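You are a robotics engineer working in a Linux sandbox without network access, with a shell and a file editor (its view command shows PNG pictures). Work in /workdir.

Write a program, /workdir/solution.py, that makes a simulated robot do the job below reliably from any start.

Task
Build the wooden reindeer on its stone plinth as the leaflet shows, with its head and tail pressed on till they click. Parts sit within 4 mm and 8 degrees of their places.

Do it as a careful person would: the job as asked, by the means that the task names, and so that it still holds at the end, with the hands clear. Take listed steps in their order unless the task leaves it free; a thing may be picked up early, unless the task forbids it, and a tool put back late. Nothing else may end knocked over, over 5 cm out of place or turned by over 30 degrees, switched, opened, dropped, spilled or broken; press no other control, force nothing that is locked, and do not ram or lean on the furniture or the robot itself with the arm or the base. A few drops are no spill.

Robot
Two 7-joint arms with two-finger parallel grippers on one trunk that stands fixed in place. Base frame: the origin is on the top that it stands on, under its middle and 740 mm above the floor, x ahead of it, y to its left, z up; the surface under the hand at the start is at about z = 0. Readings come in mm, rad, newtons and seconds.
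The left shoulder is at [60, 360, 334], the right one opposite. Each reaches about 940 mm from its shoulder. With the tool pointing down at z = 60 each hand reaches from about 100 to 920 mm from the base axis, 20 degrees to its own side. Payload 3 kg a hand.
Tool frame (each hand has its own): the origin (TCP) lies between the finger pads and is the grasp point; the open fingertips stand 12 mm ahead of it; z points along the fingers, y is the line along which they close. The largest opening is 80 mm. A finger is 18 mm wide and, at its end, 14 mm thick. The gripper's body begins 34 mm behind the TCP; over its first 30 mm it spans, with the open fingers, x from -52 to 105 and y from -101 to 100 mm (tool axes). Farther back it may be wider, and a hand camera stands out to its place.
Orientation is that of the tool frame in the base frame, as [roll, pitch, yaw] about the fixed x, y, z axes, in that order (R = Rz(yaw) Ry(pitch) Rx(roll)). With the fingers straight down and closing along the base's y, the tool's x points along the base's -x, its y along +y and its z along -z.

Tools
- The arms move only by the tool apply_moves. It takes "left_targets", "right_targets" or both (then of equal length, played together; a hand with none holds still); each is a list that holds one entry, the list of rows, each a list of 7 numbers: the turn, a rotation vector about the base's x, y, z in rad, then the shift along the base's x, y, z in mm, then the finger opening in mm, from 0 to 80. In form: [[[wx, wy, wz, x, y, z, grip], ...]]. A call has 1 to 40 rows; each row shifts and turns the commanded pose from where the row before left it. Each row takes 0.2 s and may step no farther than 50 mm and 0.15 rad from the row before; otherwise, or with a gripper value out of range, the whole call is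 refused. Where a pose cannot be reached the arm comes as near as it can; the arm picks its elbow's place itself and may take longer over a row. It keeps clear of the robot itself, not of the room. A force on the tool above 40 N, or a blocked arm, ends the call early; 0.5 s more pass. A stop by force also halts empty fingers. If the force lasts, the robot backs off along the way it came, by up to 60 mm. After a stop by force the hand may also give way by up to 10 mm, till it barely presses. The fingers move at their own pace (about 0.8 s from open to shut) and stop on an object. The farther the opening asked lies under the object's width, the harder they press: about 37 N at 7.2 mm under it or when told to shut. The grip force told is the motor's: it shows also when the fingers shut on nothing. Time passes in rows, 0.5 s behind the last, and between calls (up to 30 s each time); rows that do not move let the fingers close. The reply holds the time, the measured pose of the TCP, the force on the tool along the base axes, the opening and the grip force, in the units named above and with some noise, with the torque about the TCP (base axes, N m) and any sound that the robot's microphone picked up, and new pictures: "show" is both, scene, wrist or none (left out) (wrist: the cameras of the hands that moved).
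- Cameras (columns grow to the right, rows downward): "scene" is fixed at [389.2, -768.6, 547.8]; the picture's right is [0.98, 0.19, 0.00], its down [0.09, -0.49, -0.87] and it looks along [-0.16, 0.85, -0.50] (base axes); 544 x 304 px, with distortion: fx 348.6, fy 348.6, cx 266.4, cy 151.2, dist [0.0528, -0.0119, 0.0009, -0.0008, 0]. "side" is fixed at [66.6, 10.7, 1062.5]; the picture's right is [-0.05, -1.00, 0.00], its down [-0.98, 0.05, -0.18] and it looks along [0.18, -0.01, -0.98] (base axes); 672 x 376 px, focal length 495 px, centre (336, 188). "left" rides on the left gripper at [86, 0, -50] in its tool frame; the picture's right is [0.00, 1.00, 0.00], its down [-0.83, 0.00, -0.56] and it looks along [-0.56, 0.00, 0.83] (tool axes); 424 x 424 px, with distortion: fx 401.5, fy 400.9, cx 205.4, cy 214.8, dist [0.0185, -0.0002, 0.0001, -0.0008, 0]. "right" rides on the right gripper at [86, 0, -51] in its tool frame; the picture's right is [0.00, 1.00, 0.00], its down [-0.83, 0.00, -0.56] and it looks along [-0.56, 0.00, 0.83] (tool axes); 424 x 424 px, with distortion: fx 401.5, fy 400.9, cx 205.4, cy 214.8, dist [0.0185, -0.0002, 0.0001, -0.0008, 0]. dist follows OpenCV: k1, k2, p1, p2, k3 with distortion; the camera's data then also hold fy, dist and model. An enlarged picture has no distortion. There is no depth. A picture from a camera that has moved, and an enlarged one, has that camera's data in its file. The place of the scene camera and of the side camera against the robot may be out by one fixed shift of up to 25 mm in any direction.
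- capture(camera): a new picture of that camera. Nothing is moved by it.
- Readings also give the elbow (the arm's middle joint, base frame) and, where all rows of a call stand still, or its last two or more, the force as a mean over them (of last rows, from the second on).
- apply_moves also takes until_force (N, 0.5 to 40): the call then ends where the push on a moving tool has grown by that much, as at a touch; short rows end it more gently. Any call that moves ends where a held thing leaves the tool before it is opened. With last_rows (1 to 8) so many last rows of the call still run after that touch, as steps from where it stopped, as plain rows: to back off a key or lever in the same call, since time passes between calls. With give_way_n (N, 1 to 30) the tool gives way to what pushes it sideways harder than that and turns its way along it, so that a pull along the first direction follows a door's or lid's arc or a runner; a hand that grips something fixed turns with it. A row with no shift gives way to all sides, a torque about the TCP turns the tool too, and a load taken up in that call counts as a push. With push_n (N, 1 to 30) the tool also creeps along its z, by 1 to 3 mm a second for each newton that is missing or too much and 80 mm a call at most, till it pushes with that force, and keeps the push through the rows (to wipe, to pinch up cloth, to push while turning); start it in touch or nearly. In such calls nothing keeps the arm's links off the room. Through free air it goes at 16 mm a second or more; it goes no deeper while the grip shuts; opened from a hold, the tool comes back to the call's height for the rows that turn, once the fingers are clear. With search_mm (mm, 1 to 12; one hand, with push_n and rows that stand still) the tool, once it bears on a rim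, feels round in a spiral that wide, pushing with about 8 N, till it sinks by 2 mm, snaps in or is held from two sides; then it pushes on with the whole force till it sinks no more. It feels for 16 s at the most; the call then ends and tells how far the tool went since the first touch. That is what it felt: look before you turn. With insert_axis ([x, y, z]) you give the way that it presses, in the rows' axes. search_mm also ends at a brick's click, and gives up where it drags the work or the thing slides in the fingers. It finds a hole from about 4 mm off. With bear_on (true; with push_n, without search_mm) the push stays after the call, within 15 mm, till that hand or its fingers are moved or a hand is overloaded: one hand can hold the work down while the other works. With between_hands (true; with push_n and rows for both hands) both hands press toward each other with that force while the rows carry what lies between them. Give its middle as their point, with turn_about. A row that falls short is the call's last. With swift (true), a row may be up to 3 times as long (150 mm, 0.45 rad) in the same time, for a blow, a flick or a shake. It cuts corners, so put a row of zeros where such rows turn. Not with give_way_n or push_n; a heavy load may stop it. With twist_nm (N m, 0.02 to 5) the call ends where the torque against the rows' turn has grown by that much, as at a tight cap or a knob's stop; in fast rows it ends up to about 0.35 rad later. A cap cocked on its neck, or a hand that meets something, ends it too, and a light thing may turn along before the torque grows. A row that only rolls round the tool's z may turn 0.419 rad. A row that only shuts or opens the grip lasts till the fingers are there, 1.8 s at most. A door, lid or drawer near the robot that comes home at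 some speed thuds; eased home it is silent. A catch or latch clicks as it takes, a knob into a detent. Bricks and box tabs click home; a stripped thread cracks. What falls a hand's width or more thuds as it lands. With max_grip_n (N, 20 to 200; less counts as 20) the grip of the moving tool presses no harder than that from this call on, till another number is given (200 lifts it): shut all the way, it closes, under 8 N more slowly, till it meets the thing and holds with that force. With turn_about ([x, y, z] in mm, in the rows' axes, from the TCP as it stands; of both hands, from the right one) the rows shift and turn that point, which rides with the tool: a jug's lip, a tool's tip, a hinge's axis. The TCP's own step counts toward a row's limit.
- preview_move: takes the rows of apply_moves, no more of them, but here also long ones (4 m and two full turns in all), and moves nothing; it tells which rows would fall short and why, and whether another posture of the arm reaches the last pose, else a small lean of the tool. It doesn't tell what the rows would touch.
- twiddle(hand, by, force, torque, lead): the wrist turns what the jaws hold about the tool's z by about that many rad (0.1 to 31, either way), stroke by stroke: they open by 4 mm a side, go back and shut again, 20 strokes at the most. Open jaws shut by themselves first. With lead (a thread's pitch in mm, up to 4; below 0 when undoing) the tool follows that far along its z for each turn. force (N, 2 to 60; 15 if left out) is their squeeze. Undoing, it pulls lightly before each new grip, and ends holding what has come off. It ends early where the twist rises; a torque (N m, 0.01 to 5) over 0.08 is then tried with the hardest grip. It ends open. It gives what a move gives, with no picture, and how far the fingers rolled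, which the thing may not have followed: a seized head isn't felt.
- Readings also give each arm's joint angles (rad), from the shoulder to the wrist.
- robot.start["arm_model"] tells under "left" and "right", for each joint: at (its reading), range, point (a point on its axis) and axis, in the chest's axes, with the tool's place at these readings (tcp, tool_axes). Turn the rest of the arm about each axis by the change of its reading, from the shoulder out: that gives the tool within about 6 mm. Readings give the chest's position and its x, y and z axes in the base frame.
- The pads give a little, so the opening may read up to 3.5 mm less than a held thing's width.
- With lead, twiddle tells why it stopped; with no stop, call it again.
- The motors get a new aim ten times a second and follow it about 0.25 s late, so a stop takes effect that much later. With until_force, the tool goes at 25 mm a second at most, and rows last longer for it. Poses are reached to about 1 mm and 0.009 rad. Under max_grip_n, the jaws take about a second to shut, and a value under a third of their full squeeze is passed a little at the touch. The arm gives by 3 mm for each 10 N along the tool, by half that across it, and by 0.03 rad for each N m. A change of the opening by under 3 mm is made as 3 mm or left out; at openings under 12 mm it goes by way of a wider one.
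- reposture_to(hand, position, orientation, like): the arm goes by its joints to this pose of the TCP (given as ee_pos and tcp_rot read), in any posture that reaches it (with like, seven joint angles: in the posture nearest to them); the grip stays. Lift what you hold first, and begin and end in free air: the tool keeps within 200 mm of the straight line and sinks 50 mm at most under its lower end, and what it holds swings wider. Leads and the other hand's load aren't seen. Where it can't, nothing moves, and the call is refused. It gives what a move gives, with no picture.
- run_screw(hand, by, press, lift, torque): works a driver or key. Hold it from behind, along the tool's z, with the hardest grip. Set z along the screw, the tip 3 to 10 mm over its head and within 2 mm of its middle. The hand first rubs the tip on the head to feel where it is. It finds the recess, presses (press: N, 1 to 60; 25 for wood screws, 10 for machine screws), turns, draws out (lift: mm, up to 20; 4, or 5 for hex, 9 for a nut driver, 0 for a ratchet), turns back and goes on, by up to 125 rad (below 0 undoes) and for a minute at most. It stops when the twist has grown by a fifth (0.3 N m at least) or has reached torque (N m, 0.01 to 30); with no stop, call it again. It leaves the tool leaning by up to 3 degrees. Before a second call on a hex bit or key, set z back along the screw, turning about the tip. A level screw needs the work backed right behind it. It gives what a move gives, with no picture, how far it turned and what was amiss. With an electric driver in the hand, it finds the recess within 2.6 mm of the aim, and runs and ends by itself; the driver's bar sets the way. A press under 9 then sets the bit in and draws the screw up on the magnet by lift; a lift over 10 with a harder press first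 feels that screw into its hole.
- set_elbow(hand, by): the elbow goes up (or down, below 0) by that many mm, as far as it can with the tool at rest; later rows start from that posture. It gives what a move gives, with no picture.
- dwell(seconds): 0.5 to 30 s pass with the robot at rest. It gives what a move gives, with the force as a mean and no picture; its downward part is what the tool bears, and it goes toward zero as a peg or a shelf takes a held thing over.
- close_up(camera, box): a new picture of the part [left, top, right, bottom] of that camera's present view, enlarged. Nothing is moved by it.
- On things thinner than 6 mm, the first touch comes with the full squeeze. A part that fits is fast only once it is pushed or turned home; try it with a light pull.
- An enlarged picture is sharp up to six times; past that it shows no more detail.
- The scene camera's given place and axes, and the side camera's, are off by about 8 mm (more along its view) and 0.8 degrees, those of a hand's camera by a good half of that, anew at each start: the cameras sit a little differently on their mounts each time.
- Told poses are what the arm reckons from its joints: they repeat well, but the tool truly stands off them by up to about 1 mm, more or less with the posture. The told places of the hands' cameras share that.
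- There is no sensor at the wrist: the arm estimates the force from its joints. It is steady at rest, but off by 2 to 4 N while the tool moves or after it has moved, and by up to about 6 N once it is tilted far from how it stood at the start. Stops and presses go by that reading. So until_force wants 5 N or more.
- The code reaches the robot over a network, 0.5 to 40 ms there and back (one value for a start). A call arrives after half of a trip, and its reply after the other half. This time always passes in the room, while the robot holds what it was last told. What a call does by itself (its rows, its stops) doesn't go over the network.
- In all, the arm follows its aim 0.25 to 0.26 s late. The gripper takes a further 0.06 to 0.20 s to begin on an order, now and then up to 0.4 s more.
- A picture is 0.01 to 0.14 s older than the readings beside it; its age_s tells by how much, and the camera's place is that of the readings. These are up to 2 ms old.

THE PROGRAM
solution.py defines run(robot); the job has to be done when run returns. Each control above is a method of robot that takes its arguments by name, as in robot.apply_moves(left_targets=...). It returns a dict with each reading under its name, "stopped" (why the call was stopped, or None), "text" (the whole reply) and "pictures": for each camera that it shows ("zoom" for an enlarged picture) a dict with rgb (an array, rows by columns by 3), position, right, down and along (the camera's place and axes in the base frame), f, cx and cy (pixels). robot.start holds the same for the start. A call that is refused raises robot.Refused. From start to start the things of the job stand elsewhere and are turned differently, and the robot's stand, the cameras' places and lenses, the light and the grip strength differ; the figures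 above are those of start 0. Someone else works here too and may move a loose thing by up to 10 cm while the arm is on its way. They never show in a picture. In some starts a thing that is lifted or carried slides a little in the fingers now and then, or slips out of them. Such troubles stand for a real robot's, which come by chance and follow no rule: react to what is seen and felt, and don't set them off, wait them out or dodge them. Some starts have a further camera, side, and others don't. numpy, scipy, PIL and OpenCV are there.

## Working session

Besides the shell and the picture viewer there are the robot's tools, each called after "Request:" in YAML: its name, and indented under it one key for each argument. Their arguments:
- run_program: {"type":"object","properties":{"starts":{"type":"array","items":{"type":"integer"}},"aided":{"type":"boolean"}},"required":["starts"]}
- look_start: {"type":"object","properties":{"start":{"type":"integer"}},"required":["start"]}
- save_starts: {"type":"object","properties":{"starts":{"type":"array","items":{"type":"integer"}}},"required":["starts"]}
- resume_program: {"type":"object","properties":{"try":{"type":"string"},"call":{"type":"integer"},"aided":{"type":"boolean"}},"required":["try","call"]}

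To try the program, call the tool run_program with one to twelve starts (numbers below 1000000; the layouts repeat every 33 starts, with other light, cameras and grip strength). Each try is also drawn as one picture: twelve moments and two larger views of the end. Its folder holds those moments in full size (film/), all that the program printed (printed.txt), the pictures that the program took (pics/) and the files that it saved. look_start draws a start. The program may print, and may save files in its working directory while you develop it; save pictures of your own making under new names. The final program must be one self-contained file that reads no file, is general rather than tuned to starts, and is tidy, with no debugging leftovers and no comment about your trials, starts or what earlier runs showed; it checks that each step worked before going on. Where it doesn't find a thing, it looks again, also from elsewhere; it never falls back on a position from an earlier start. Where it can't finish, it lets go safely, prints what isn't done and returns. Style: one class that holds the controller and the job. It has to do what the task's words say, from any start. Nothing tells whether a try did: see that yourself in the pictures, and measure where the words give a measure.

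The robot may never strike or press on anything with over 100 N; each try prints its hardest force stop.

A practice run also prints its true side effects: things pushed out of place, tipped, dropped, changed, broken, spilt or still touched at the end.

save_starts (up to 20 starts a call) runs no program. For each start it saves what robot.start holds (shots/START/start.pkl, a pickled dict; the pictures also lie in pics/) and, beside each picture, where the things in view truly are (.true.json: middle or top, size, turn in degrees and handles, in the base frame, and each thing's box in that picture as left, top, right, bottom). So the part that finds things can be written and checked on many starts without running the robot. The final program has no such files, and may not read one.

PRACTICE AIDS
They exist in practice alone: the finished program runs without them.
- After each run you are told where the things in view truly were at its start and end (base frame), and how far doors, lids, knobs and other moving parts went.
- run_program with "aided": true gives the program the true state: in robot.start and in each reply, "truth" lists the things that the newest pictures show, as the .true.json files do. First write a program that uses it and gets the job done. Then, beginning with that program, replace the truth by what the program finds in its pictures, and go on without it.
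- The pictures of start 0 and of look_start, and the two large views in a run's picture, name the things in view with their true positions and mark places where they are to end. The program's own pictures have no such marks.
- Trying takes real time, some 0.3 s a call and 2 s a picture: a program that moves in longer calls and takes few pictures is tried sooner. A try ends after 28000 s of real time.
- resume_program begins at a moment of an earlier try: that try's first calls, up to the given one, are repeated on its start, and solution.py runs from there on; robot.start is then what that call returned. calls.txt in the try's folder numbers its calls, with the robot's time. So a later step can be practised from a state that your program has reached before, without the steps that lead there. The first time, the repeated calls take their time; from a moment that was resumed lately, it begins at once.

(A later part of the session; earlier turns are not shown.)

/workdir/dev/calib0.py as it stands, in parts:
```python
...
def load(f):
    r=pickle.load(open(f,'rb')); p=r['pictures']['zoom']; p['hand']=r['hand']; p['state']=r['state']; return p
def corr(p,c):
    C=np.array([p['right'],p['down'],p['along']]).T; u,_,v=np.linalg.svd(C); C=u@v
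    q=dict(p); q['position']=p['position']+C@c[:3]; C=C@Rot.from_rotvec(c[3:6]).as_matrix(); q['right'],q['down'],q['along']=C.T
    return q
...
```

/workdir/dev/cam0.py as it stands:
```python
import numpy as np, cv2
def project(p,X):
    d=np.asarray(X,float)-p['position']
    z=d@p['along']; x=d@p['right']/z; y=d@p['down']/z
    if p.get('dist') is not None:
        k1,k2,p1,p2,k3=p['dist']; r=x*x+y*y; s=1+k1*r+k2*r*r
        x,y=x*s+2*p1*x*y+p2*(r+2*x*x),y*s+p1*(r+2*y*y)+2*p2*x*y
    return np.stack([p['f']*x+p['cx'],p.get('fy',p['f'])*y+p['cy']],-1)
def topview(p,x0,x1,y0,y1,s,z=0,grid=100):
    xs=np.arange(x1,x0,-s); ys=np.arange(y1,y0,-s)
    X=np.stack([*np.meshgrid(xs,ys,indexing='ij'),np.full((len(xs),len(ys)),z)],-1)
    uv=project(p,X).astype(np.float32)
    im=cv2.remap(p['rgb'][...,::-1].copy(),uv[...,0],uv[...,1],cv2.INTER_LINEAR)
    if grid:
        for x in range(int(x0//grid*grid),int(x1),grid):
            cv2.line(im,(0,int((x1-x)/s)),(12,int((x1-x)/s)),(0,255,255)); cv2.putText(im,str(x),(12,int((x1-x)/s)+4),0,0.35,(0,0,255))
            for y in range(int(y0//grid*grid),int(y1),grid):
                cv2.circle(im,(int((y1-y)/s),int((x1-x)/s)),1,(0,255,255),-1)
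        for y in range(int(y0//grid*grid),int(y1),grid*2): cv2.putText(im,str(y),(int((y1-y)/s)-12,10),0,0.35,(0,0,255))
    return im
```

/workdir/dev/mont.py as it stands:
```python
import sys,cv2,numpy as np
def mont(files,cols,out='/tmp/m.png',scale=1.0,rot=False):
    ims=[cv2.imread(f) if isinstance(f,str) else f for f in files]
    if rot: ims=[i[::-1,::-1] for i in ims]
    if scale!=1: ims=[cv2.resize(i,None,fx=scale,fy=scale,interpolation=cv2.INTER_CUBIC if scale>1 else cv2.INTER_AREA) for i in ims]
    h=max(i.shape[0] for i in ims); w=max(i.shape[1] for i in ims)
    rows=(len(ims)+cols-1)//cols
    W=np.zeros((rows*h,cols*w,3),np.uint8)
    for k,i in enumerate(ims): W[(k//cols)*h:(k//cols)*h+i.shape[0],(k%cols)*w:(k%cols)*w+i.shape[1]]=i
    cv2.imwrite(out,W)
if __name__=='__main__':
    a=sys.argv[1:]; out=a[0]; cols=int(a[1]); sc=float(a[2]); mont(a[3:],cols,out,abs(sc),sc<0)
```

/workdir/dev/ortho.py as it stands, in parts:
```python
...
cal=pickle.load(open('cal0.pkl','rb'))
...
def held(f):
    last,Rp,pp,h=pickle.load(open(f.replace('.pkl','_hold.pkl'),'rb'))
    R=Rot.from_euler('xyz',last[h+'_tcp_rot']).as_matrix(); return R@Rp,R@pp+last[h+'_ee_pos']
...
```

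View /tmp/m.png

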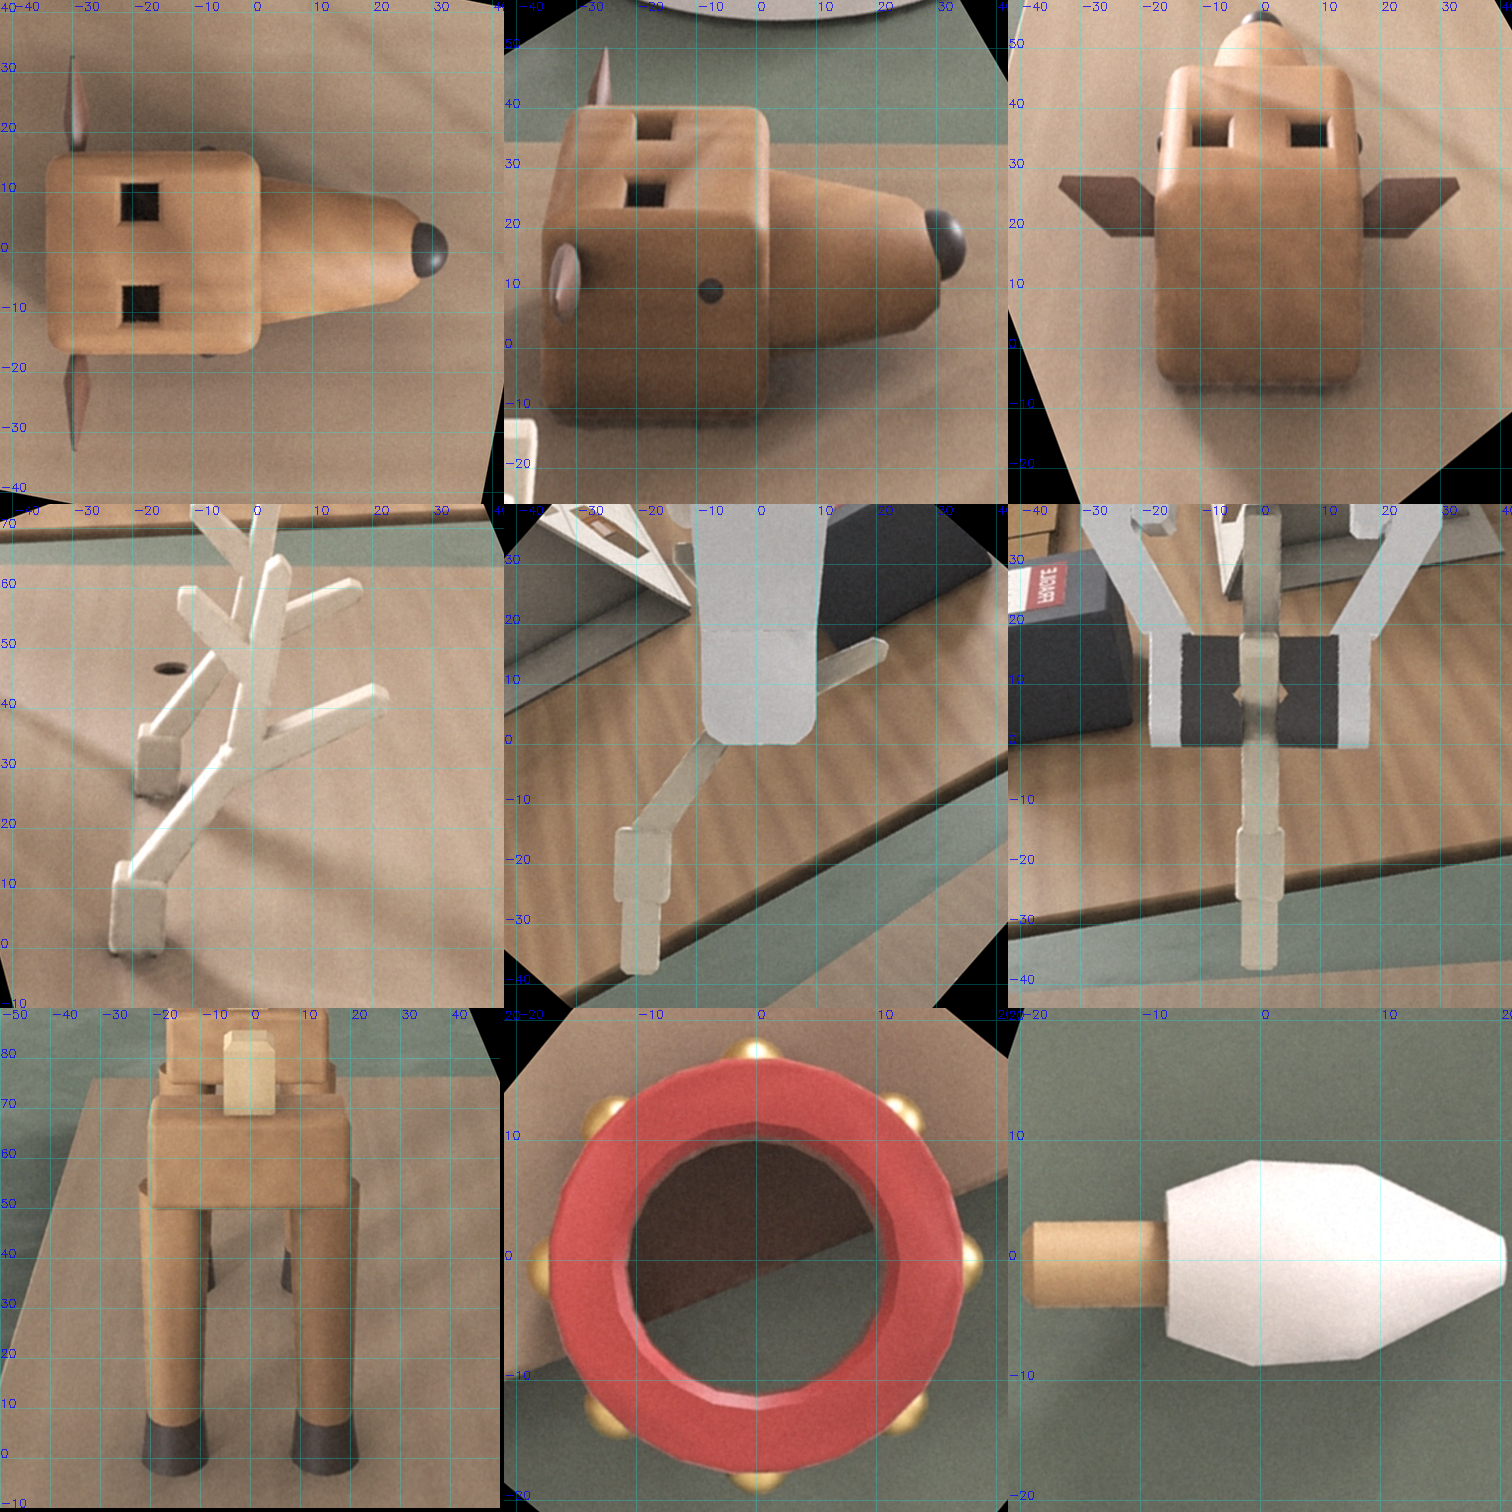

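View /tmp/m2.png

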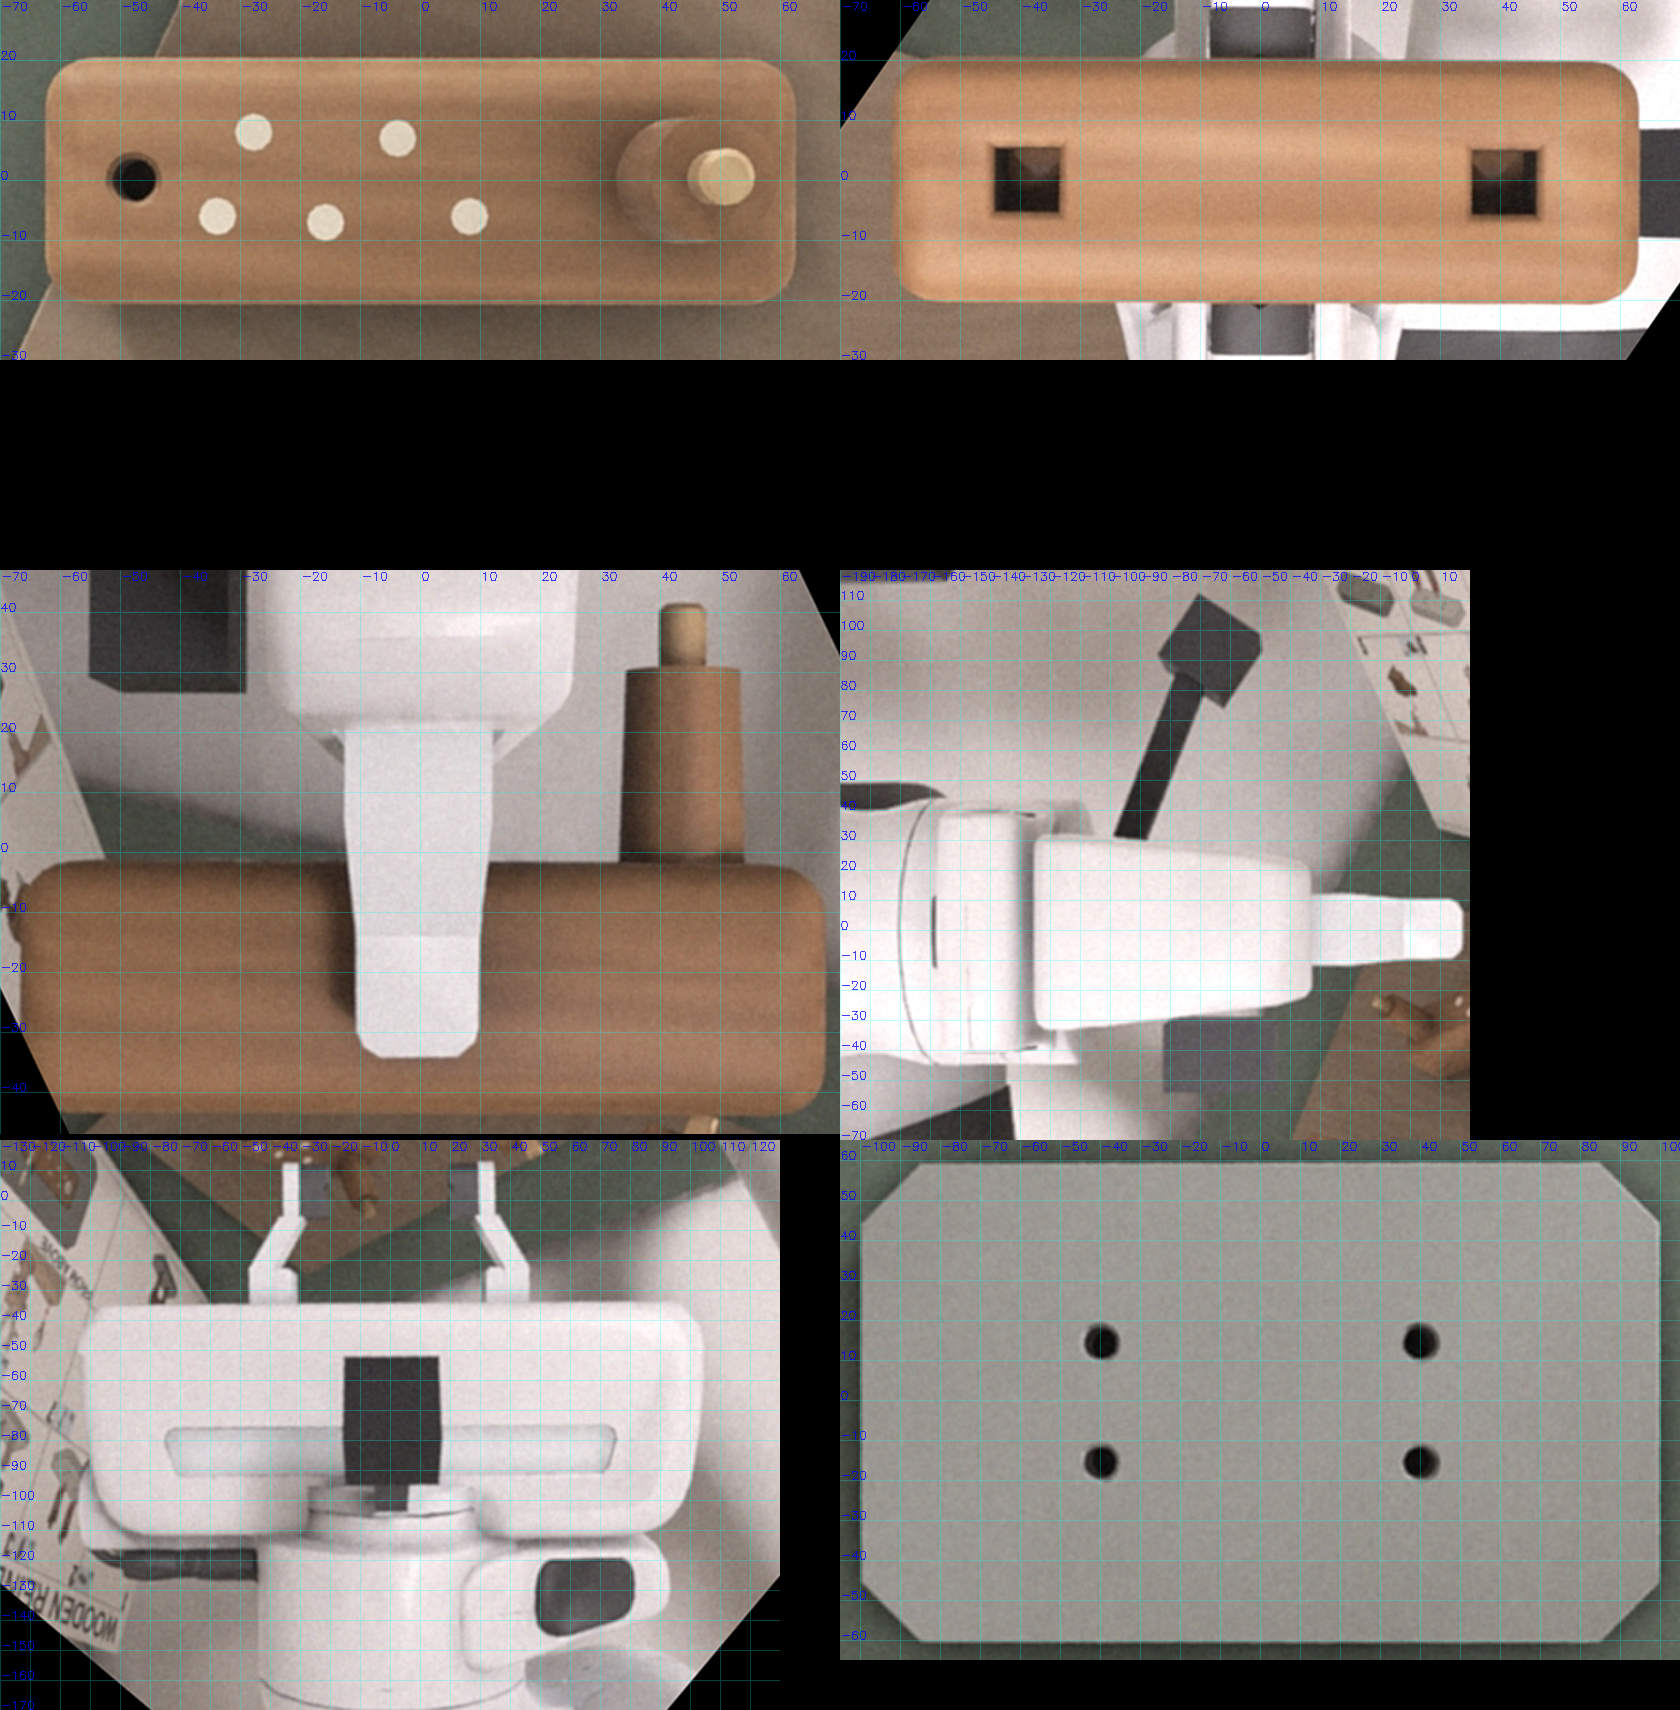

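```bash
cd /workdir/dev; cat > a_geom.py <<'E'
import itertools
from types import SimpleNamespace as Record

import cv2
import numpy as np
from scipy.spatial import ConvexHull
from scipy.spatial.transform import Rotation

X, Y, Z = np.eye(3)
HANDS = ("left", "right")
OTHER = {"left": "right", "right": "left"}


# ---------------------------------------------------------------- geometry

def unit(v):
    v = np.asarray(v, float)
    return v / np.maximum(np.linalg.norm(v, axis=-1, keepdims=True), 1e-12)


def spin(vector):
    """Rotation matrices of rotation vectors."""
    return Rotation.from_rotvec(vector).as_matrix()


def spin_of(matrix):
    """Rotation vectors of rotation matrices."""
    return Rotation.from_matrix(matrix).as_rotvec()


def turn(axis, degrees):
    return spin(np.multiply.outer(np.radians(degrees), axis))


def swing(a, b):
    """The shortest rotation that takes direction a to direction b."""
    return Rotation.align_vectors([b], [a])[0].as_matrix()


def angle(a, b):
    """Degrees between directions."""
    return np.degrees(np.arccos(np.clip((unit(a) * unit(b)).sum(-1), -1, 1)))


def frame(position=(0, 0, 0), axes=np.eye(3)):
    """4 x 4 poses from positions and rotation matrices."""
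    position, axes = np.asarray(position, float), np.asarray(axes, float)
    pose = np.zeros(np.broadcast_shapes(position.shape[:-1], axes.shape[:-2]) + (4, 4))
    pose[..., :3, :3], pose[..., :3, 3], pose[..., 3, 3] = axes, position, 1
    return pose


def inverse(pose):
    axes = np.swapaxes(pose[..., :3, :3], -1, -2)
    return frame(-(axes @ pose[..., :3, 3:])[..., 0], axes)


def carry(pose, points):
    """Points of a frame, given in the frame that its pose is given in."""
    points = np.asarray(points, float)
    if points.ndim == 1:
        return pose[..., :3, :3] @ points + pose[..., :3, 3]
    return points @ np.swapaxes(pose[..., :3, :3], -1, -2) + pose[..., None, :3, 3]


def shifted(pose, shift):
    return frame(shift) @ pose


def nudged(pose, twist, pivot):
    """A pose turned by twist[:3] about a pivot and shifted by twist[3:]."""
    axes = spin(twist[:3])
    return frame(pivot + twist[3:] - axes @ pivot, axes) @ pose


def twist_between(a, b, point=(0, 0, 0)):
    """Turn from pose a to pose b, and the shift of a point that rides with them."""
    return np.r_[spin_of(b[:3, :3] @ a[:3, :3].T), carry(b, point) - carry(a, point)]


def box_distance(points, pose, half):
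    """Signed distance of points from a box."""
    d = np.abs((points - pose[:3, 3]) @ pose[:3, :3]) - half
    return np.sqrt((np.maximum(d, 0) ** 2).sum(-1)) + np.minimum(d.max(-1), 0)


# ---------------------------------------------------------------- shapes

CORNERS = np.array(list(itertools.product((-1, 1), repeat=3)), float)


def solid(points, tone, pose=np.eye(4), paint=False):
    """A convex piece: its planes, its box, and samples along its edges."""
    local = np.asarray(points, float)
    points = carry(pose, local)
    hull = ConvexHull(points)
    samples = []
    for face, (corners, neighbours) in enumerate(zip(hull.simplices, hull.neighbors)):
        for k, other in enumerate(neighbours):
            n1, n2 = hull.equations[face, :3], hull.equations[other, :3]
            if other > face and n1 @ n2 < 0.99999:
                a, b = points[np.delete(corners, k)]
                length = np.linalg.norm(b - a)
                count = int(np.ceil(length / (1.5 + length / 60)))
                samples += [np.r_[a + (b - a) * (i + 0.5) / count, (b - a) / length, n1, n2, length / count]
                            for i in range(count)]
    low, high = local.min(0), local.max(0)
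    return Record(points=points[hull.vertices], tone=tone, paint=paint, edges=np.array(samples),
                  planes=np.unique(hull.equations.round(6), axis=0),
                  box=(pose @ frame((low + high) / 2), (high - low) / 2))


def block(size, centre, tone, radius=0.0, axes=np.eye(3)):
    """A box, with rounded edges if a radius is given."""
    steps = np.radians(np.linspace(0, 90, 4 if radius > 2 else 3))
    octant = np.array([[np.cos(a) * np.cos(b), np.sin(a) * np.cos(b), np.sin(b)] for a in steps for b in steps])
    points = (CORNERS[:, None] * (np.array(size) / 2 - radius + radius * octant)).reshape(-1, 3)
    return solid(np.unique(points.round(6), axis=0), tone, frame(centre, axes))


def turned(profile, foot, tone, axes=np.eye(3), squash=1.0, paint=False):
    """A body of revolution about its z from (radius, height) pairs."""
    around = np.radians(np.arange(0, 360, 18))
    points = [[squash * r * np.cos(a), r * np.sin(a), z] for r, z in profile for a in around]
    return solid(points, tone, frame(foot, axes), paint)


def ball(radius, centre, tone):
    return block([2 * radius] * 3, centre, tone, radius)


def disc(radius, centre, tone, axes=np.eye(3)):
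    """A round mark or hole on a face."""
    return turned([(radius, -0.05), (radius, 0.05)], centre, tone, axes, paint=True)


def square(side, centre):
    """A square hole in a level face."""
    return solid(CORNERS * [side / 2, side / 2, 0.05], "hole", frame(centre), paint=True)


def tine(a, b, width, thickness):
    """A flat branch between two points of the y-z plane."""
    a, b = np.r_[0, a], np.r_[0, b]
    return block([thickness, width, np.linalg.norm(b - a)], (a + b) / 2, "cream", 1.0, swing(Z, b - a))


def shape(solids, boxes=None):
    """The model of a thing, joined from convex pieces."""
    bulk = [s for s in solids if not s.paint]
    edges, tones = [], []
    for s in solids:
        keep = np.ones(len(s.edges), bool)
        for other in bulk:
            if other is not s:
                depth = (s.edges[:, :3] @ other.planes[:, :3].T + other.planes[:, 3]).max(1)
                keep &= depth > (0.2 if other.tone == s.tone else -0.2)
        edges.append(s.edges[keep])
        tones += [s.tone] * keep.sum()
    edges, points = np.vstack(edges), np.vstack([s.points for s in bulk])
    centre = (points.min(0) + points.max(0)) / 2
    return Record(solids=solids, corners=points[ConvexHull(points).vertices], centre=centre,
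                  radius=np.linalg.norm(points - centre, axis=1).max(),
                  planes=np.vstack([s.planes for s in bulk]),
                  starts=np.cumsum([0] + [len(s.planes) for s in bulk[:-1]]),
                  boxes=boxes or [s.box for s in bulk],
                  points=edges[:, :3], tangents=edges[:, 3:6], faces=edges[:, 6:12].reshape(-1, 2, 3),
                  lengths=edges[:, 12], tones=np.array(tones))


def hidden(points, eye, model, pose, margin):
    """Which points a thing, swollen by a margin, hides from an eye."""
    back = inverse(pose)
    points, eye = carry(back, points), carry(back, eye)
    rays = eye - points
    along = np.clip(((model.centre - points) * rays).sum(1) / (rays * rays).sum(1), 0, 1)
    near = np.linalg.norm(points + along[:, None] * rays - model.centre, axis=1) < model.radius + margin + 1
    result = np.zeros(len(points), bool)
    if near.any():
        slope = rays[near] @ model.planes[:, :3].T + 1e-9
        cut = (margin - points[near] @ model.planes[:, :3].T - model.planes[:, 3]) / slope
        enter = np.maximum.reduceat(np.where(slope < 0, cut, 0), model.starts, axis=1)
        leave = np.minimum.reduceat(np.where(slope > 0, cut, 1), model.starts, axis=1)
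        result[near] = (np.maximum(enter, 0) < np.minimum(leave, 1)).any(1)
    return result

E
cat > shapes0.py <<'E'
from a_geom import *
# parametrised shapes for measuring
def plinth(p):
    c=p['c']; L,W=p['L'],p['W']
    return [solid([[sx*x,sy*y,z] for sx in(-1,1) for sy in(-1,1) for x,y in((L,W-c),(L-c,W)) for z in(-22,0)],'stone')]+[disc(p['r'],[x,y,0],'hole') for x in(-40,40) for y in(-15,15)]
def leg(p):
    s=[block([p['hx'],p['hy'],70-p['hz']],[0,0,(70+p['hz'])/2],'wood',p['hr']),
       solid([[sx*a,sy*a,z] for sx in(-1,1) for sy in(-1,1) for a,z in((p['t'],70),(p['t'],p['tz']-p['tc']),(p['t']-p['tc'],p['tz']))],'pale')]
    for y in(-p['y'],p['y']):
        s+=[turned([(p['r0'],0),(p['r1'],p['z1'])],[0,y,0],'dark'),turned([(p['r1'],p['z1']),(p['r2'],p['z2'])],[0,y,0],'wood'),turned([(p['pr']-p['pc'],-p['pl']),(p['pr'],p['pc']-p['pl']),(p['pr'],0)],[0,y,0],'pale')]
    return s
def body(p):
    s=[block([p['L'],p['W'],p['H']],[0,0,p['H']/2],'wood',p['r']),turned([(p['n0'],38),(p['n1'],p['nz'])],[p['nx'],0,0],'wood'),turned([(p['pr'],p['nz']),(p['pr'],p['pz']-1),(p['pr']-1,p['pz'])],[p['nx'],0,0],'pale')]
    s+=[disc(3,[x,y,p['H']+0.1],'white') for x,y in((-34,-6),(-28,8),(-16,-7),(-4,7),(8,-6))]+[disc(p['tr'],[p['tx'],0,p['H']],'hole')]+[square(p['m'],[x,0,0]) for x in(-p['mx'],p['mx'])]
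    return s
def collar(p):
    s=[]
    for a in range(0,360,18):
        s.append(solid([[r*np.cos(b),r*np.sin(b),z] for b in np.radians([a,a+18]) for r,z in((p['ro'],-p['h']),(p['ro'],p['h']),(p['ri']+1.2,p['h']),(p['ri'],p['h']-1.2),(p['ri'],1.2-p['h']),(p['ri']+1.2,-p['h']))],'red'))
    return s
def head(p):
    s=[block([p['L'],p['W'],p['H']],[0,0,p['H']/2],'wood',p['r']),turned([(p['s0'],17),(p['s1'],p['x1']),(p['s2'],p['x2'])],[0,0,p['sz']],'wood',turn(Y,90)),ball(p['nr'],[p['nx'],0,p['nz']],'dark')]
    for k in(-1,1):
        s+=[square(p['a'],[p['ax'],k*p['ay'],p['H']]),disc(2.1,[p['ex'],k*(p['W']/2+0.1),p['ez']],'dark',turn(X,90)),
            turned([(p['e0'],0),(p['e1'],p['el1']),(p['e2'],p['el2'])],[p['eax'],k*16,p['eaz']],'ear',turn(X,-k*p['ea']),squash=p['es'])]
    s+=[disc(p['hr'],[p['hx'],0,0],'hole')]
    return s
def antler(p):
    return [block([p['pw'],p['pw'],p['pl']+1],[0,0,0.5-p['pl']/2],'cream',p['pr']),block([p['sx'],p['sy'],p['sz']],[0,0,p['sz']/2],'cream',1.2)]+[tine((p[k+'y0'],p[k+'z0']),(p[k+'y1'],p[k+'z1']),p[k+'w'],p['t']) for k in 'abcd']
def tail(p):
    return [turned([(p['r0'],0),(p['r1'],p['z1']),(p['r2'],p['z2']),(p['r3'],p['z3'])],[0,0,0],'white'),turned([(p['pr']-1,-p['pl']),(p['pr'],1-p['pl']),(p['pr'],0)],[0,0,0],'pale')]
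P=dict(plinth=dict(c=15,L=100,W=60,r=4.7),
 leg=dict(hx=16,hy=40,hz=54,hr=2.1,t=5,tz=84,tc=1.5,y=15,r0=6.5,r1=5.5,z1=9,r2=7,z2=55,pr=3.7,pc=1,pl=14),
 body=dict(L=128,W=42,H=40,r=8,n0=10.5,n1=9.5,nz=72,nx=44,pr=4,pz=83,tr=4.4,tx=-48,m=11,mx=40),
 collar=dict(ro=17.2,ri=10.8,h=6),
 head=dict(L=36,W=34,H=32,r=4,s0=13,s1=9,x1=41,s2=5.5,x2=46,sz=15,nr=5,nx=46,nz=17,a=6.6,ax=-2,ay=8.5,ex=8.5,ez=21,e0=3,e1=5,el1=7,e2=1,el2=19,eax=-13,eaz=23,ea=65,es=0.4,hr=4.7,hx=0),
 antler=dict(pw=6.2,pl=12,pr=0.8,sx=8,sy=9,sz=12,t=6,ay0=0,az0=10,ay1=17,az1=34,aw=6,by0=16,bz0=31,by1=21,bz1=66,bw=6,cy0=16,cz0=32,cy1=39,cz1=43,cw=5,dy0=19,dz0=48,dy1=4,dz1=61,dw=5),
 tail=dict(r0=6,r1=8.5,z1=7,r2=8,z2=16,r3=2,z3=28,pr=3.5,pl=12))
E
cat > b_vis.py <<'E'

# ---------------------------------------------------------------- pictures

def make_view(picture, hand):
    """An enlarged picture with its told camera pose, in log brightness and two log colour ratios."""
    u, _, v = np.linalg.svd(np.array([picture["right"], picture["down"], picture["along"]]).T)
    red, green, blue = np.log(picture["rgb"].astype(np.float32) + 12).transpose(2, 0, 1)
    colours = np.dstack([(red + green + blue) / 3, red - green, (red + green) / 2 - blue])
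    told = frame(picture["position"], u @ v)
    return Record(hand=hand, told=told, pose=told, rgb=picture["rgb"], colours=cv2.GaussianBlur(colours, (0, 0), 0.8),
                  f=picture["f"], centre=np.array([picture["cx"], picture["cy"]]), blinds=[])


def project(view, points):
    local = (points - view.pose[:3, 3]) @ view.pose[:3, :3]
    return view.f * local[..., :2] / np.maximum(local[..., 2:], 1) + view.centre


def unproject(view, pixel, height):
    """Where a pixel's ray meets a level plane."""
    ray = view.pose[:3, :3] @ np.r_[(pixel - view.centre) / view.f, 1]
    return view.pose[:3, 3] + ray * (height - view.pose[2, 3]) / ray[2]


def sample(image, pixels):
    pixels = pixels.astype(np.float32)
    return cv2.remap(image, pixels[..., 0], pixels[..., 1], cv2.INTER_LINEAR, borderMode=cv2.BORDER_REPLICATE)


def outline(view, model, pose, others=()):
    """The contour samples of a thing that a view shows, with their outward normals in the picture."""
    eye = view.pose[:3, 3]
    facing = (model.faces * (carry(inverse(pose), eye) - model.points)[:, None]).sum(2)
    index = np.flatnonzero(facing[:, 0] * facing[:, 1] < 0)
    points = carry(pose, model.points[index])
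    pixels = project(view, points)
    keep = ((pixels > 4) & (pixels < np.array(view.colours.shape[1::-1]) - 5)).all(1)
    for blind, at, margin in [(model, pose, -0.2), *others, *view.blinds]:
        keep[keep] = ~hidden(points[keep], eye, blind, at, margin)
    index, points, pixels = index[keep], points[keep], pixels[keep]
    across = np.cross(model.tangents[index] @ pose[:3, :3].T, unit(points - eye))
    foreshortening = np.linalg.norm(across, axis=1)
    across *= np.sign((across * (model.faces[index].sum(1) @ pose[:3, :3].T)).sum(1))[:, None]
    flat = (across @ view.pose[:3, :3])[:, :2]
    depth = (points - eye) @ view.pose[:3, 2]
    return Record(points=points, pixels=pixels, normals=unit(flat), tones=model.tones[index], scale=view.f / depth,
                  across=across / np.maximum(np.linalg.norm(flat, axis=1), 1e-9)[:, None],
                  weights=np.minimum(model.lengths[index] * foreshortening, 2.0))


def find_edges(view, line, reach):
    """Along each contour normal: where the picture has edges (mm outward), and how clear they are."""
    steps = np.arange(-reach - 2, reach + 3)
    tangents = line.normals[:, ::-1] * [-1, 1]
    rays = line.pixels[:, None] + steps[:, None] * line.normals[:, None]
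    profile = sum(sample(view.colours, rays + k * tangents[:, None]) for k in (-2, 0, 2)) / 3
    slope = np.linalg.norm((profile[:, 2:] - profile[:, :-2]) * [1, 2.5, 2.0], axis=2)
    before, peak, after = slope[:, :-2], slope[:, 1:-1], slope[:, 2:]
    is_peak = (peak >= before) & (peak > after)
    offsets = steps[2:-2] + 0.5 * (before - after) / np.minimum(before - 2 * peak + after, -1e-9) * is_peak
    clarity = is_peak * peak ** 2 / (peak ** 2 + 0.08 ** 2) * np.sqrt(peak / peak.max(1, keepdims=True).clip(1e-6))
    return offsets / line.scale[:, None], clarity


def match(view, line):
    """The share of a contour that lies on clear edges."""
    if line.weights.sum() < 8:
        return 0.0
    offsets, clarity = find_edges(view, line, 4)
    width = np.hypot(0.35, 0.7 / line.scale)[:, None]
    return float((clarity * np.exp(-0.5 * (offsets / width) ** 2)).max(1) @ line.weights / line.weights.sum())


def fit(views, things, widths=(2.0, 1.2, 0.7, 0.4), mounts=None):
    """Move things, and each view a little, till the models' contours lie on the pictures' edges.

    A thing's slack (radians and mm about its pivot, in its slack_axes) holds it to where it was expected.
    With mounts (a correction of each hand camera's place) those are fitted too.
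    """
    hands = list(mounts or ())
    view_at, mount_at = 6 * len(things), 6 * (len(things) + len(views))
    expected = [thing.pose for thing in things]
    stiffness = np.diag(np.r_[np.zeros(view_at), np.tile(np.repeat([0.0008, 0.3], 3), len(views)) ** -2,
                              np.tile(np.repeat([0.012, 8.0], 3), len(hands)) ** -2.0] if hands else
                        np.r_[np.zeros(view_at), np.tile(np.repeat([0.0008, 0.3], 3), len(views)) ** -2])
    for i, thing in enumerate(things):
        axes = np.kron(np.eye(2), thing.slack_axes)
        stiffness[6 * i:6 * i + 6, 6 * i:6 * i + 6] = axes @ np.diag(np.array(thing.slack, float) ** -2) @ axes.T
    state = np.zeros(len(stiffness))
    for k, hand in enumerate(hands):
        state[mount_at + 6 * k:mount_at + 6 * k + 6] = twist_between(np.eye(4), mounts[hand])
    rest = [view.pose for view in views]
    for width in widths:
        rows, found, weights, blur = [], [], [], []
        for j, view in enumerate(views):
            for i, thing in enumerate(things):
                line = outline(view, thing.model, thing.pose, [(o.model, o.pose, -0.2) for o in things if o is not thing])
                if len(line.points) < 4:
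                    continue
                spread = np.hypot(width, 0.7 / line.scale)
                offsets, clarity = find_edges(view, line, int(np.ceil(2.6 * (spread * line.scale).mean())))
                row = np.zeros((len(offsets), len(state)))
                row[:, 6 * i:6 * i + 6] = np.hstack(
                    [np.cross(line.points - carry(thing.pose, thing.pivot), line.across), line.across])
                camera = -np.hstack([np.cross(line.points - view.pose[:3, 3], line.across) @ view.pose[:3, :3],
                                     line.across @ view.pose[:3, :3]])
                row[:, view_at + 6 * j:view_at + 6 * j + 6] = camera
                if hands:
                    k = mount_at + 6 * hands.index(view.hand)
                    row[:, k:k + 6] = camera
                rows.append(row)
                found.append((offsets, clarity))
                weights.append(line.weights / np.hypot(0.7, 1 / line.scale) ** 2)
                blur.append(spread[:, None])
        step = np.zeros(len(state))
        for _ in range(6 if rows else 0):
            normal, pull = stiffness.copy(), -stiffness @ state
            for row, (offsets, clarity), weight, spread in zip(rows, found, weights, blur):
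                belief = clarity * np.exp(-0.5 * ((offsets - (row @ step)[:, None]) / spread) ** 2)
                total = belief.sum(1) + 1e-12
                trusted = row.T * (weight * total / (total + 0.15))
                normal += trusted @ row
                pull += trusted @ ((belief * offsets).sum(1) / total)
            step = np.linalg.solve(normal, pull)
        state += step
        for i, thing in enumerate(things):
            thing.pose = nudged(expected[i], state[6 * i:6 * i + 6], carry(expected[i], thing.pivot))
        for k, hand in enumerate(hands):
            mounts[hand] = nudged(np.eye(4), state[mount_at + 6 * k:mount_at + 6 * k + 6], np.zeros(3))
        for j, view in enumerate(views):
            base = view.told @ mounts[view.hand] if hands else rest[j]
            view.pose = base @ nudged(np.eye(4), state[view_at + 6 * j:view_at + 6 * j + 6], np.zeros(3))

E
cat > shapefit.py <<'E'
import pickle,sys,time
from a_geom import *
exec(open('b_vis.py').read())
import shapes0
from ortho import held,cal
from mont import mont
from scipy.spatial import cKDTree
np.set_printoptions(precision=2,suppress=True,linewidth=170)
def V(f,cal=cal):
    r=pickle.load(open(f,'rb')); v=make_view(r['pictures']['zoom'],r['hand']); c=cal[r['hand']]; v.pose=v.told@frame(c[:3],spin(c[3:])); return v
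def draw(view,things,s=2):
    im=cv2.resize(view.rgb[...,::-1],None,fx=s,fy=s,interpolation=cv2.INTER_CUBIC)
    for t in things:
        l=outline(view,t.model,t.pose,[(o.model,o.pose,-.2) for o in things if o is not t])
        for u in l.pixels: cv2.circle(im,tuple(np.round(((u+.5)*s-.5)*16).astype(int)),10,(255,255,0),-1,cv2.LINE_AA,4)
    return im
def T(model,pose,slack=(.1,.1,.1,3,3,3)): return Record(model=model,pose=pose,slack=slack,slack_axes=np.eye(3),pivot=model.centre)
def fitshape(name,groups,free,its=6,prior=0.7):
    p=dict(shapes0.P[name]); p0=dict(p); mk=getattr(shapes0,name)
    for it in range(its):
        m=shape(mk(p)); ms=[shape(mk({**p,k:p[k]+(0.1 if k!='es' else .01)})) for k in free]
        Js=[];rs=[];ws=[];nv=sum(len(g[0]) for g in groups); n=len(free)+6*len(groups)+3*nv; vi=0
        for gi,(views,t) in enumerate(groups):
            t.model=m; t.pivot=m.centre; fit(views,[t],(1.5,1,.6,.4) if it==0 else (.6,.4))
            for v in views:
                l=outline(v,m,t.pose); off,cl=find_edges(v,l,8); w=1.0 if it<2 else .5; b=cl*np.exp(-.5*(off/w)**2); tot=b.sum(1)+1e-9
                J=np.zeros((len(off),n))
                for k,mm in enumerate(ms):
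                    l2=outline(v,mm,t.pose); d,i=cKDTree(np.c_[l2.points,3*l2.normals]).query(np.c_[l.points,3*l.normals])
                    x=((l2.pixels[i]-l.pixels)*l.normals).sum(1)/l.scale/0.1; J[:,k]=np.where(np.abs(x)<1.6,x,0)
                o=len(free)+6*gi; J[:,o:o+6]=np.c_[np.cross(l.points-carry(t.pose,m.centre),l.across)/30,l.across]
                o=len(free)+6*len(groups)+3*vi; J[:,o:o+3]=l.across; vi+=1
                Js.append(J); rs.append((b*off).sum(1)/tot); ws.append(l.weights*tot/(tot+.15)/.5**2)
        J=np.vstack(Js); r=np.concatenate(rs); w=np.concatenate(ws)
        pri=np.r_[np.full(len(free),prior),np.full(6*len(groups),5.),np.full(3*nv,.3)]**-2
        N=J.T*w@J+np.diag(pri); d=np.linalg.solve(N,J.T*w@r); sd=np.sqrt(np.diag(np.linalg.inv(N)))
        for k,x in zip(free,d): p[k]+=x*(0.1 if k=='es' else 1)
    print(name,' '.join(f'{k}={p[k]:.2f}({s:.2f})' for k,s in zip(free,sd)),'rms %.3f'%np.sqrt((w*r*r).sum()/w.sum()))
    ims=[]
    for views,t in groups:
        t.model=shape(mk(p)); fit(views,[t],(.6,.4)); print('  ',carry(t.pose,t.model.centre),np.degrees(Rotation.from_matrix(t.pose[:3,:3]).as_euler('xyz')),[round(match(v,outline(v,t.model,t.pose)),2) for v in views]); ims+=[draw(v,[t],1.5) for v in views]
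    return ims
def at(name,c,R):
    m=shape(getattr(shapes0,name)(shapes0.P[name])); return T(m,frame(np.array(c)-R@m.centre,R))
if __name__=='__main__':
    A='../runs/005_start0/'; Bd='../runs/006_start0/'; ims=[]
    def hg(name,f):
        R,c=held(f); return ([V(f)],at(name,c,R))
    pl=at('plinth',[386.3,66.6,11],turn(Z,-154.45)); vs=[V(A+f'pl{k}.pkl') for k in range(14)]
    mounts={h:frame(c[:3],spin(c[3:])) for h,c in cal.items()}; t0=time.time(); fit(vs,[pl],mounts=mounts); print(time.time()-t0,pl.pose[:3,3],np.degrees(spin_of(pl.pose[:3,:3])),{h:twist_between(np.eye(4),m)*[57,57,57,1,1,1] for h,m in mounts.items()})
    print(np.array([twist_between(v.told@mounts[v.hand],v.pose,[0,0,300])*[57,57,57,1,1,1] for v in vs]))
    for h,m in mounts.items(): cal[h]=np.r_[m[:3,3],spin_of(m[:3,:3])]
    fitshape('plinth',[(vs,pl)],['c','r'])
    ims+=fitshape('leg',[([V(A+f'leg{k}.pkl') for k in range(3)],at('leg',[265,250,53],turn(Z,-76)))],[k for k in shapes0.P['leg'] if k not in('pr','pc','pl','hr')])
    ims+=fitshape('body',[([V(A+f'body{k}.pkl') for k in range(3)],at('body',[392,287,59.5],turn(Z,129)))]+[hg('body',Bd+f'body{k}.pkl') for k in range(4)],[k for k in shapes0.P['body'] if k not in('L',)])[:5]
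    ims+=fitshape('head',[([V(A+f'head{k}.pkl') for k in range(5)],at('head',[257,-317,34],turn(Z,-79)))],[k for k in shapes0.P['head'] if k not in('hr','hx','ea')],its=10)[:4]
    mont(ims,3); ims=[]
    ims+=fitshape('antler',[([V(A+f'ant{k}.pkl') for k in range(3)],at('antler',[338,-213,44],turn(Z,-79)@turn(X,-3)))]+[hg('antler',Bd+f'ant{k}.pkl') for k in range(3)],[k for k in shapes0.P['antler'] if k not in('pr',)],its=10)[:5]
    ims+=fitshape('collar',[([V(A+f'col{k}.pkl') for k in range(2)],at('collar',[217,-187,24],turn(Z,169)))],['ro','ri','h'])
    ims+=fitshape('tail',[([V(A+f'tail{k}.pkl') for k in range(2)],at('tail',[281,-92,8],turn(Z,-172)@turn(Y,93)))],list(shapes0.P['tail']))
    mont(ims,3,'/tmp/m2.png')
E
time python3 shapefit.py
```

```text
0.1524205207824707 [386.38  66.83  23.22] [   0.08    0.24 -155.27] {'left': array([ -0.23,   0.08,   0.53,   2.15,   0.02, -11.9 ]), 'right': array([-0.12,  0.53,  0.89, -0.26,  0.27, -3.46])}
[[-0.02 -0.05 -0.01  0.52 -0.32 -0.06]
 [-0.02 -0.03 -0.    0.24 -0.17  0.34]
 [-0.03 -0.02 -0.    0.05 -0.24  0.21]
 [ 0.   -0.02  0.01  0.15 -0.31  0.18]
 [-0.04 -0.01 -0.    0.16 -0.46 -0.03]
 [ 0.01 -0.01  0.    0.22  0.1  -0.11]
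 [ 0.01 -0.02 -0.01  0.39  0.24 -0.11]
 [-0.01  0.02 -0.   -0.27 -0.14 -0.37]
 [-0.    0.02  0.   -0.27  0.07  0.12]
 [ 0.01  0.05 -0.02 -0.72  0.32  0.07]
 [ 0.02  0.02  0.02 -0.2   0.01  0.21]
 [ 0.    0.01 -0.   -0.07  0.01 -0.05]
 [ 0.02  0.02  0.   -0.23  0.24 -0.11]
 [ 0.03  0.01 -0.01  0.02  0.57 -0.11]]
plinth c=14.99(0.03) r=3.77(0.02) rms 0.198
   [386.3   66.83  12.06] [  -0.18    0.25 -155.26] [0.96, 0.88, 0.83, 0.85, 0.96, 0.94, 0.97, 0.95, 0.89, 0.82, 0.85, 0.95, 0.93, 0.95]
leg hx=15.97(0.09) hy=40.05(0.13) hz=51.94(0.14) t=5.10(0.05) tz=83.97(0.27) tc=1.44(0.38) y=14.99(0.04) r0=6.78(0.09) r1=5.47(0.06) z1=8.85(0.16) r2=7.18(0.07) z2=53.86(0.32) rms 0.136
   [264.84 250.19  54.63] [ -0.42  -0.35 -76.34] [0.75, 0.89, 0.78]
body W=42.05(0.05) H=39.71(0.07) r=7.84(0.08) n0=10.42(0.07) n1=9.41(0.06) nz=71.88(0.11) nx=43.03(0.07) pr=4.00(0.05) pz=83.08(0.15) tr=3.35(0.09) tx=-47.51(0.13) m=10.67(0.10) mx=39.65(0.07) rms 0.168
   [391.32 287.1   61.54] [ -0.    -0.02 128.1 ] [0.85, 0.81, 0.82]
   [379.39  -2.69 330.95] [ 26.6  -13.24 172.22] [0.8]
   [380.36  -1.74 331.45] [152.2  -61.19 121.25] [0.9]
   [380.2   -1.97 330.8 ] [-20.07 -24.57 -90.63] [0.88]
   [380.03  -0.99 331.17] [ 79.03 -40.33 157.13] [0.79]
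head L=35.89(0.11) W=33.88(0.08) H=30.99(0.14) r=3.32(0.14) s0=13.34(0.09) s1=9.01(0.10) x1=42.35(0.25) s2=5.85(0.30) x2=46.14(0.21) sz=13.81(0.17) nr=4.96(0.11) nx=46.17(0.18) nz=16.66(0.23) a=6.16(0.09) ax=-1.78(0.09) ay=8.57(0.06) ex=8.82(0.20) ez=21.11(0.24) e0=1.86(0.20) e1=5.10(0.10) el1=7.03(0.21) e2=0.80(0.14) el2=18.12(0.20) eax=-12.96(0.07) eaz=23.36(0.13) es=0.41(0.18) rms 0.165
   [ 256.72 -317.68   34.76] [ -0.15  -0.45 -79.51] [0.84, 0.79, 0.75, 0.81, 0.77]
antler pw=6.36(0.12) pl=11.62(0.20) sx=8.20(0.12) sy=9.17(0.14) sz=12.23(0.25) t=6.03(0.06) ay0=-0.21(0.42) az0=10.15(0.59) ay1=16.38(0.44) az1=34.42(0.59) aw=5.30(0.13) by0=15.71(0.24) bz0=31.22(0.69) by1=20.37(0.31) bz1=65.35(0.23) bw=4.87(0.14) cy0=15.44(0.55) cz0=31.30(0.30) cy1=39.61(0.23) cz1=44.08(0.25) cw=4.63(0.13) dy0=17.45(0.54) dz0=46.36(0.52) dy1=4.05(0.29) dz1=59.28(0.21) dw=4.96(0.18) rms 0.175
   [ 337.71 -214.06   43.72] [ -2.62  -0.13 -79.6 ] [0.56, 0.64, 0.8]
   [380.16  -0.32 330.36] [-33.59 -31.02  97.  ] [0.49]
   [379.87   5.02 332.1 ] [20.77  8.73  4.33] [0.8]
   [379.25  -3.46 328.77] [-120.51   27.08  166.22] [0.74]
collar ro=17.37(0.06) ri=11.17(0.07) h=5.87(0.08) rms 0.116
   [ 217.21 -186.91   25.41] [ -0.4    0.24 168.73] [0.9, 0.89]
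tail r0=6.10(0.20) r1=8.62(0.14) z1=7.03(0.49) r2=8.12(0.17) z2=16.08(0.42) r3=2.00(0.20) z3=28.18(0.23) pr=3.54(0.08) pl=11.91(0.18) rms 0.043
   [280.89 -91.88   9.33] [147.59  86.12 -24.9 ] [0.96, 0.94]
real	0m43.296s
user	0m45.377s
sys	0m0.342s
```

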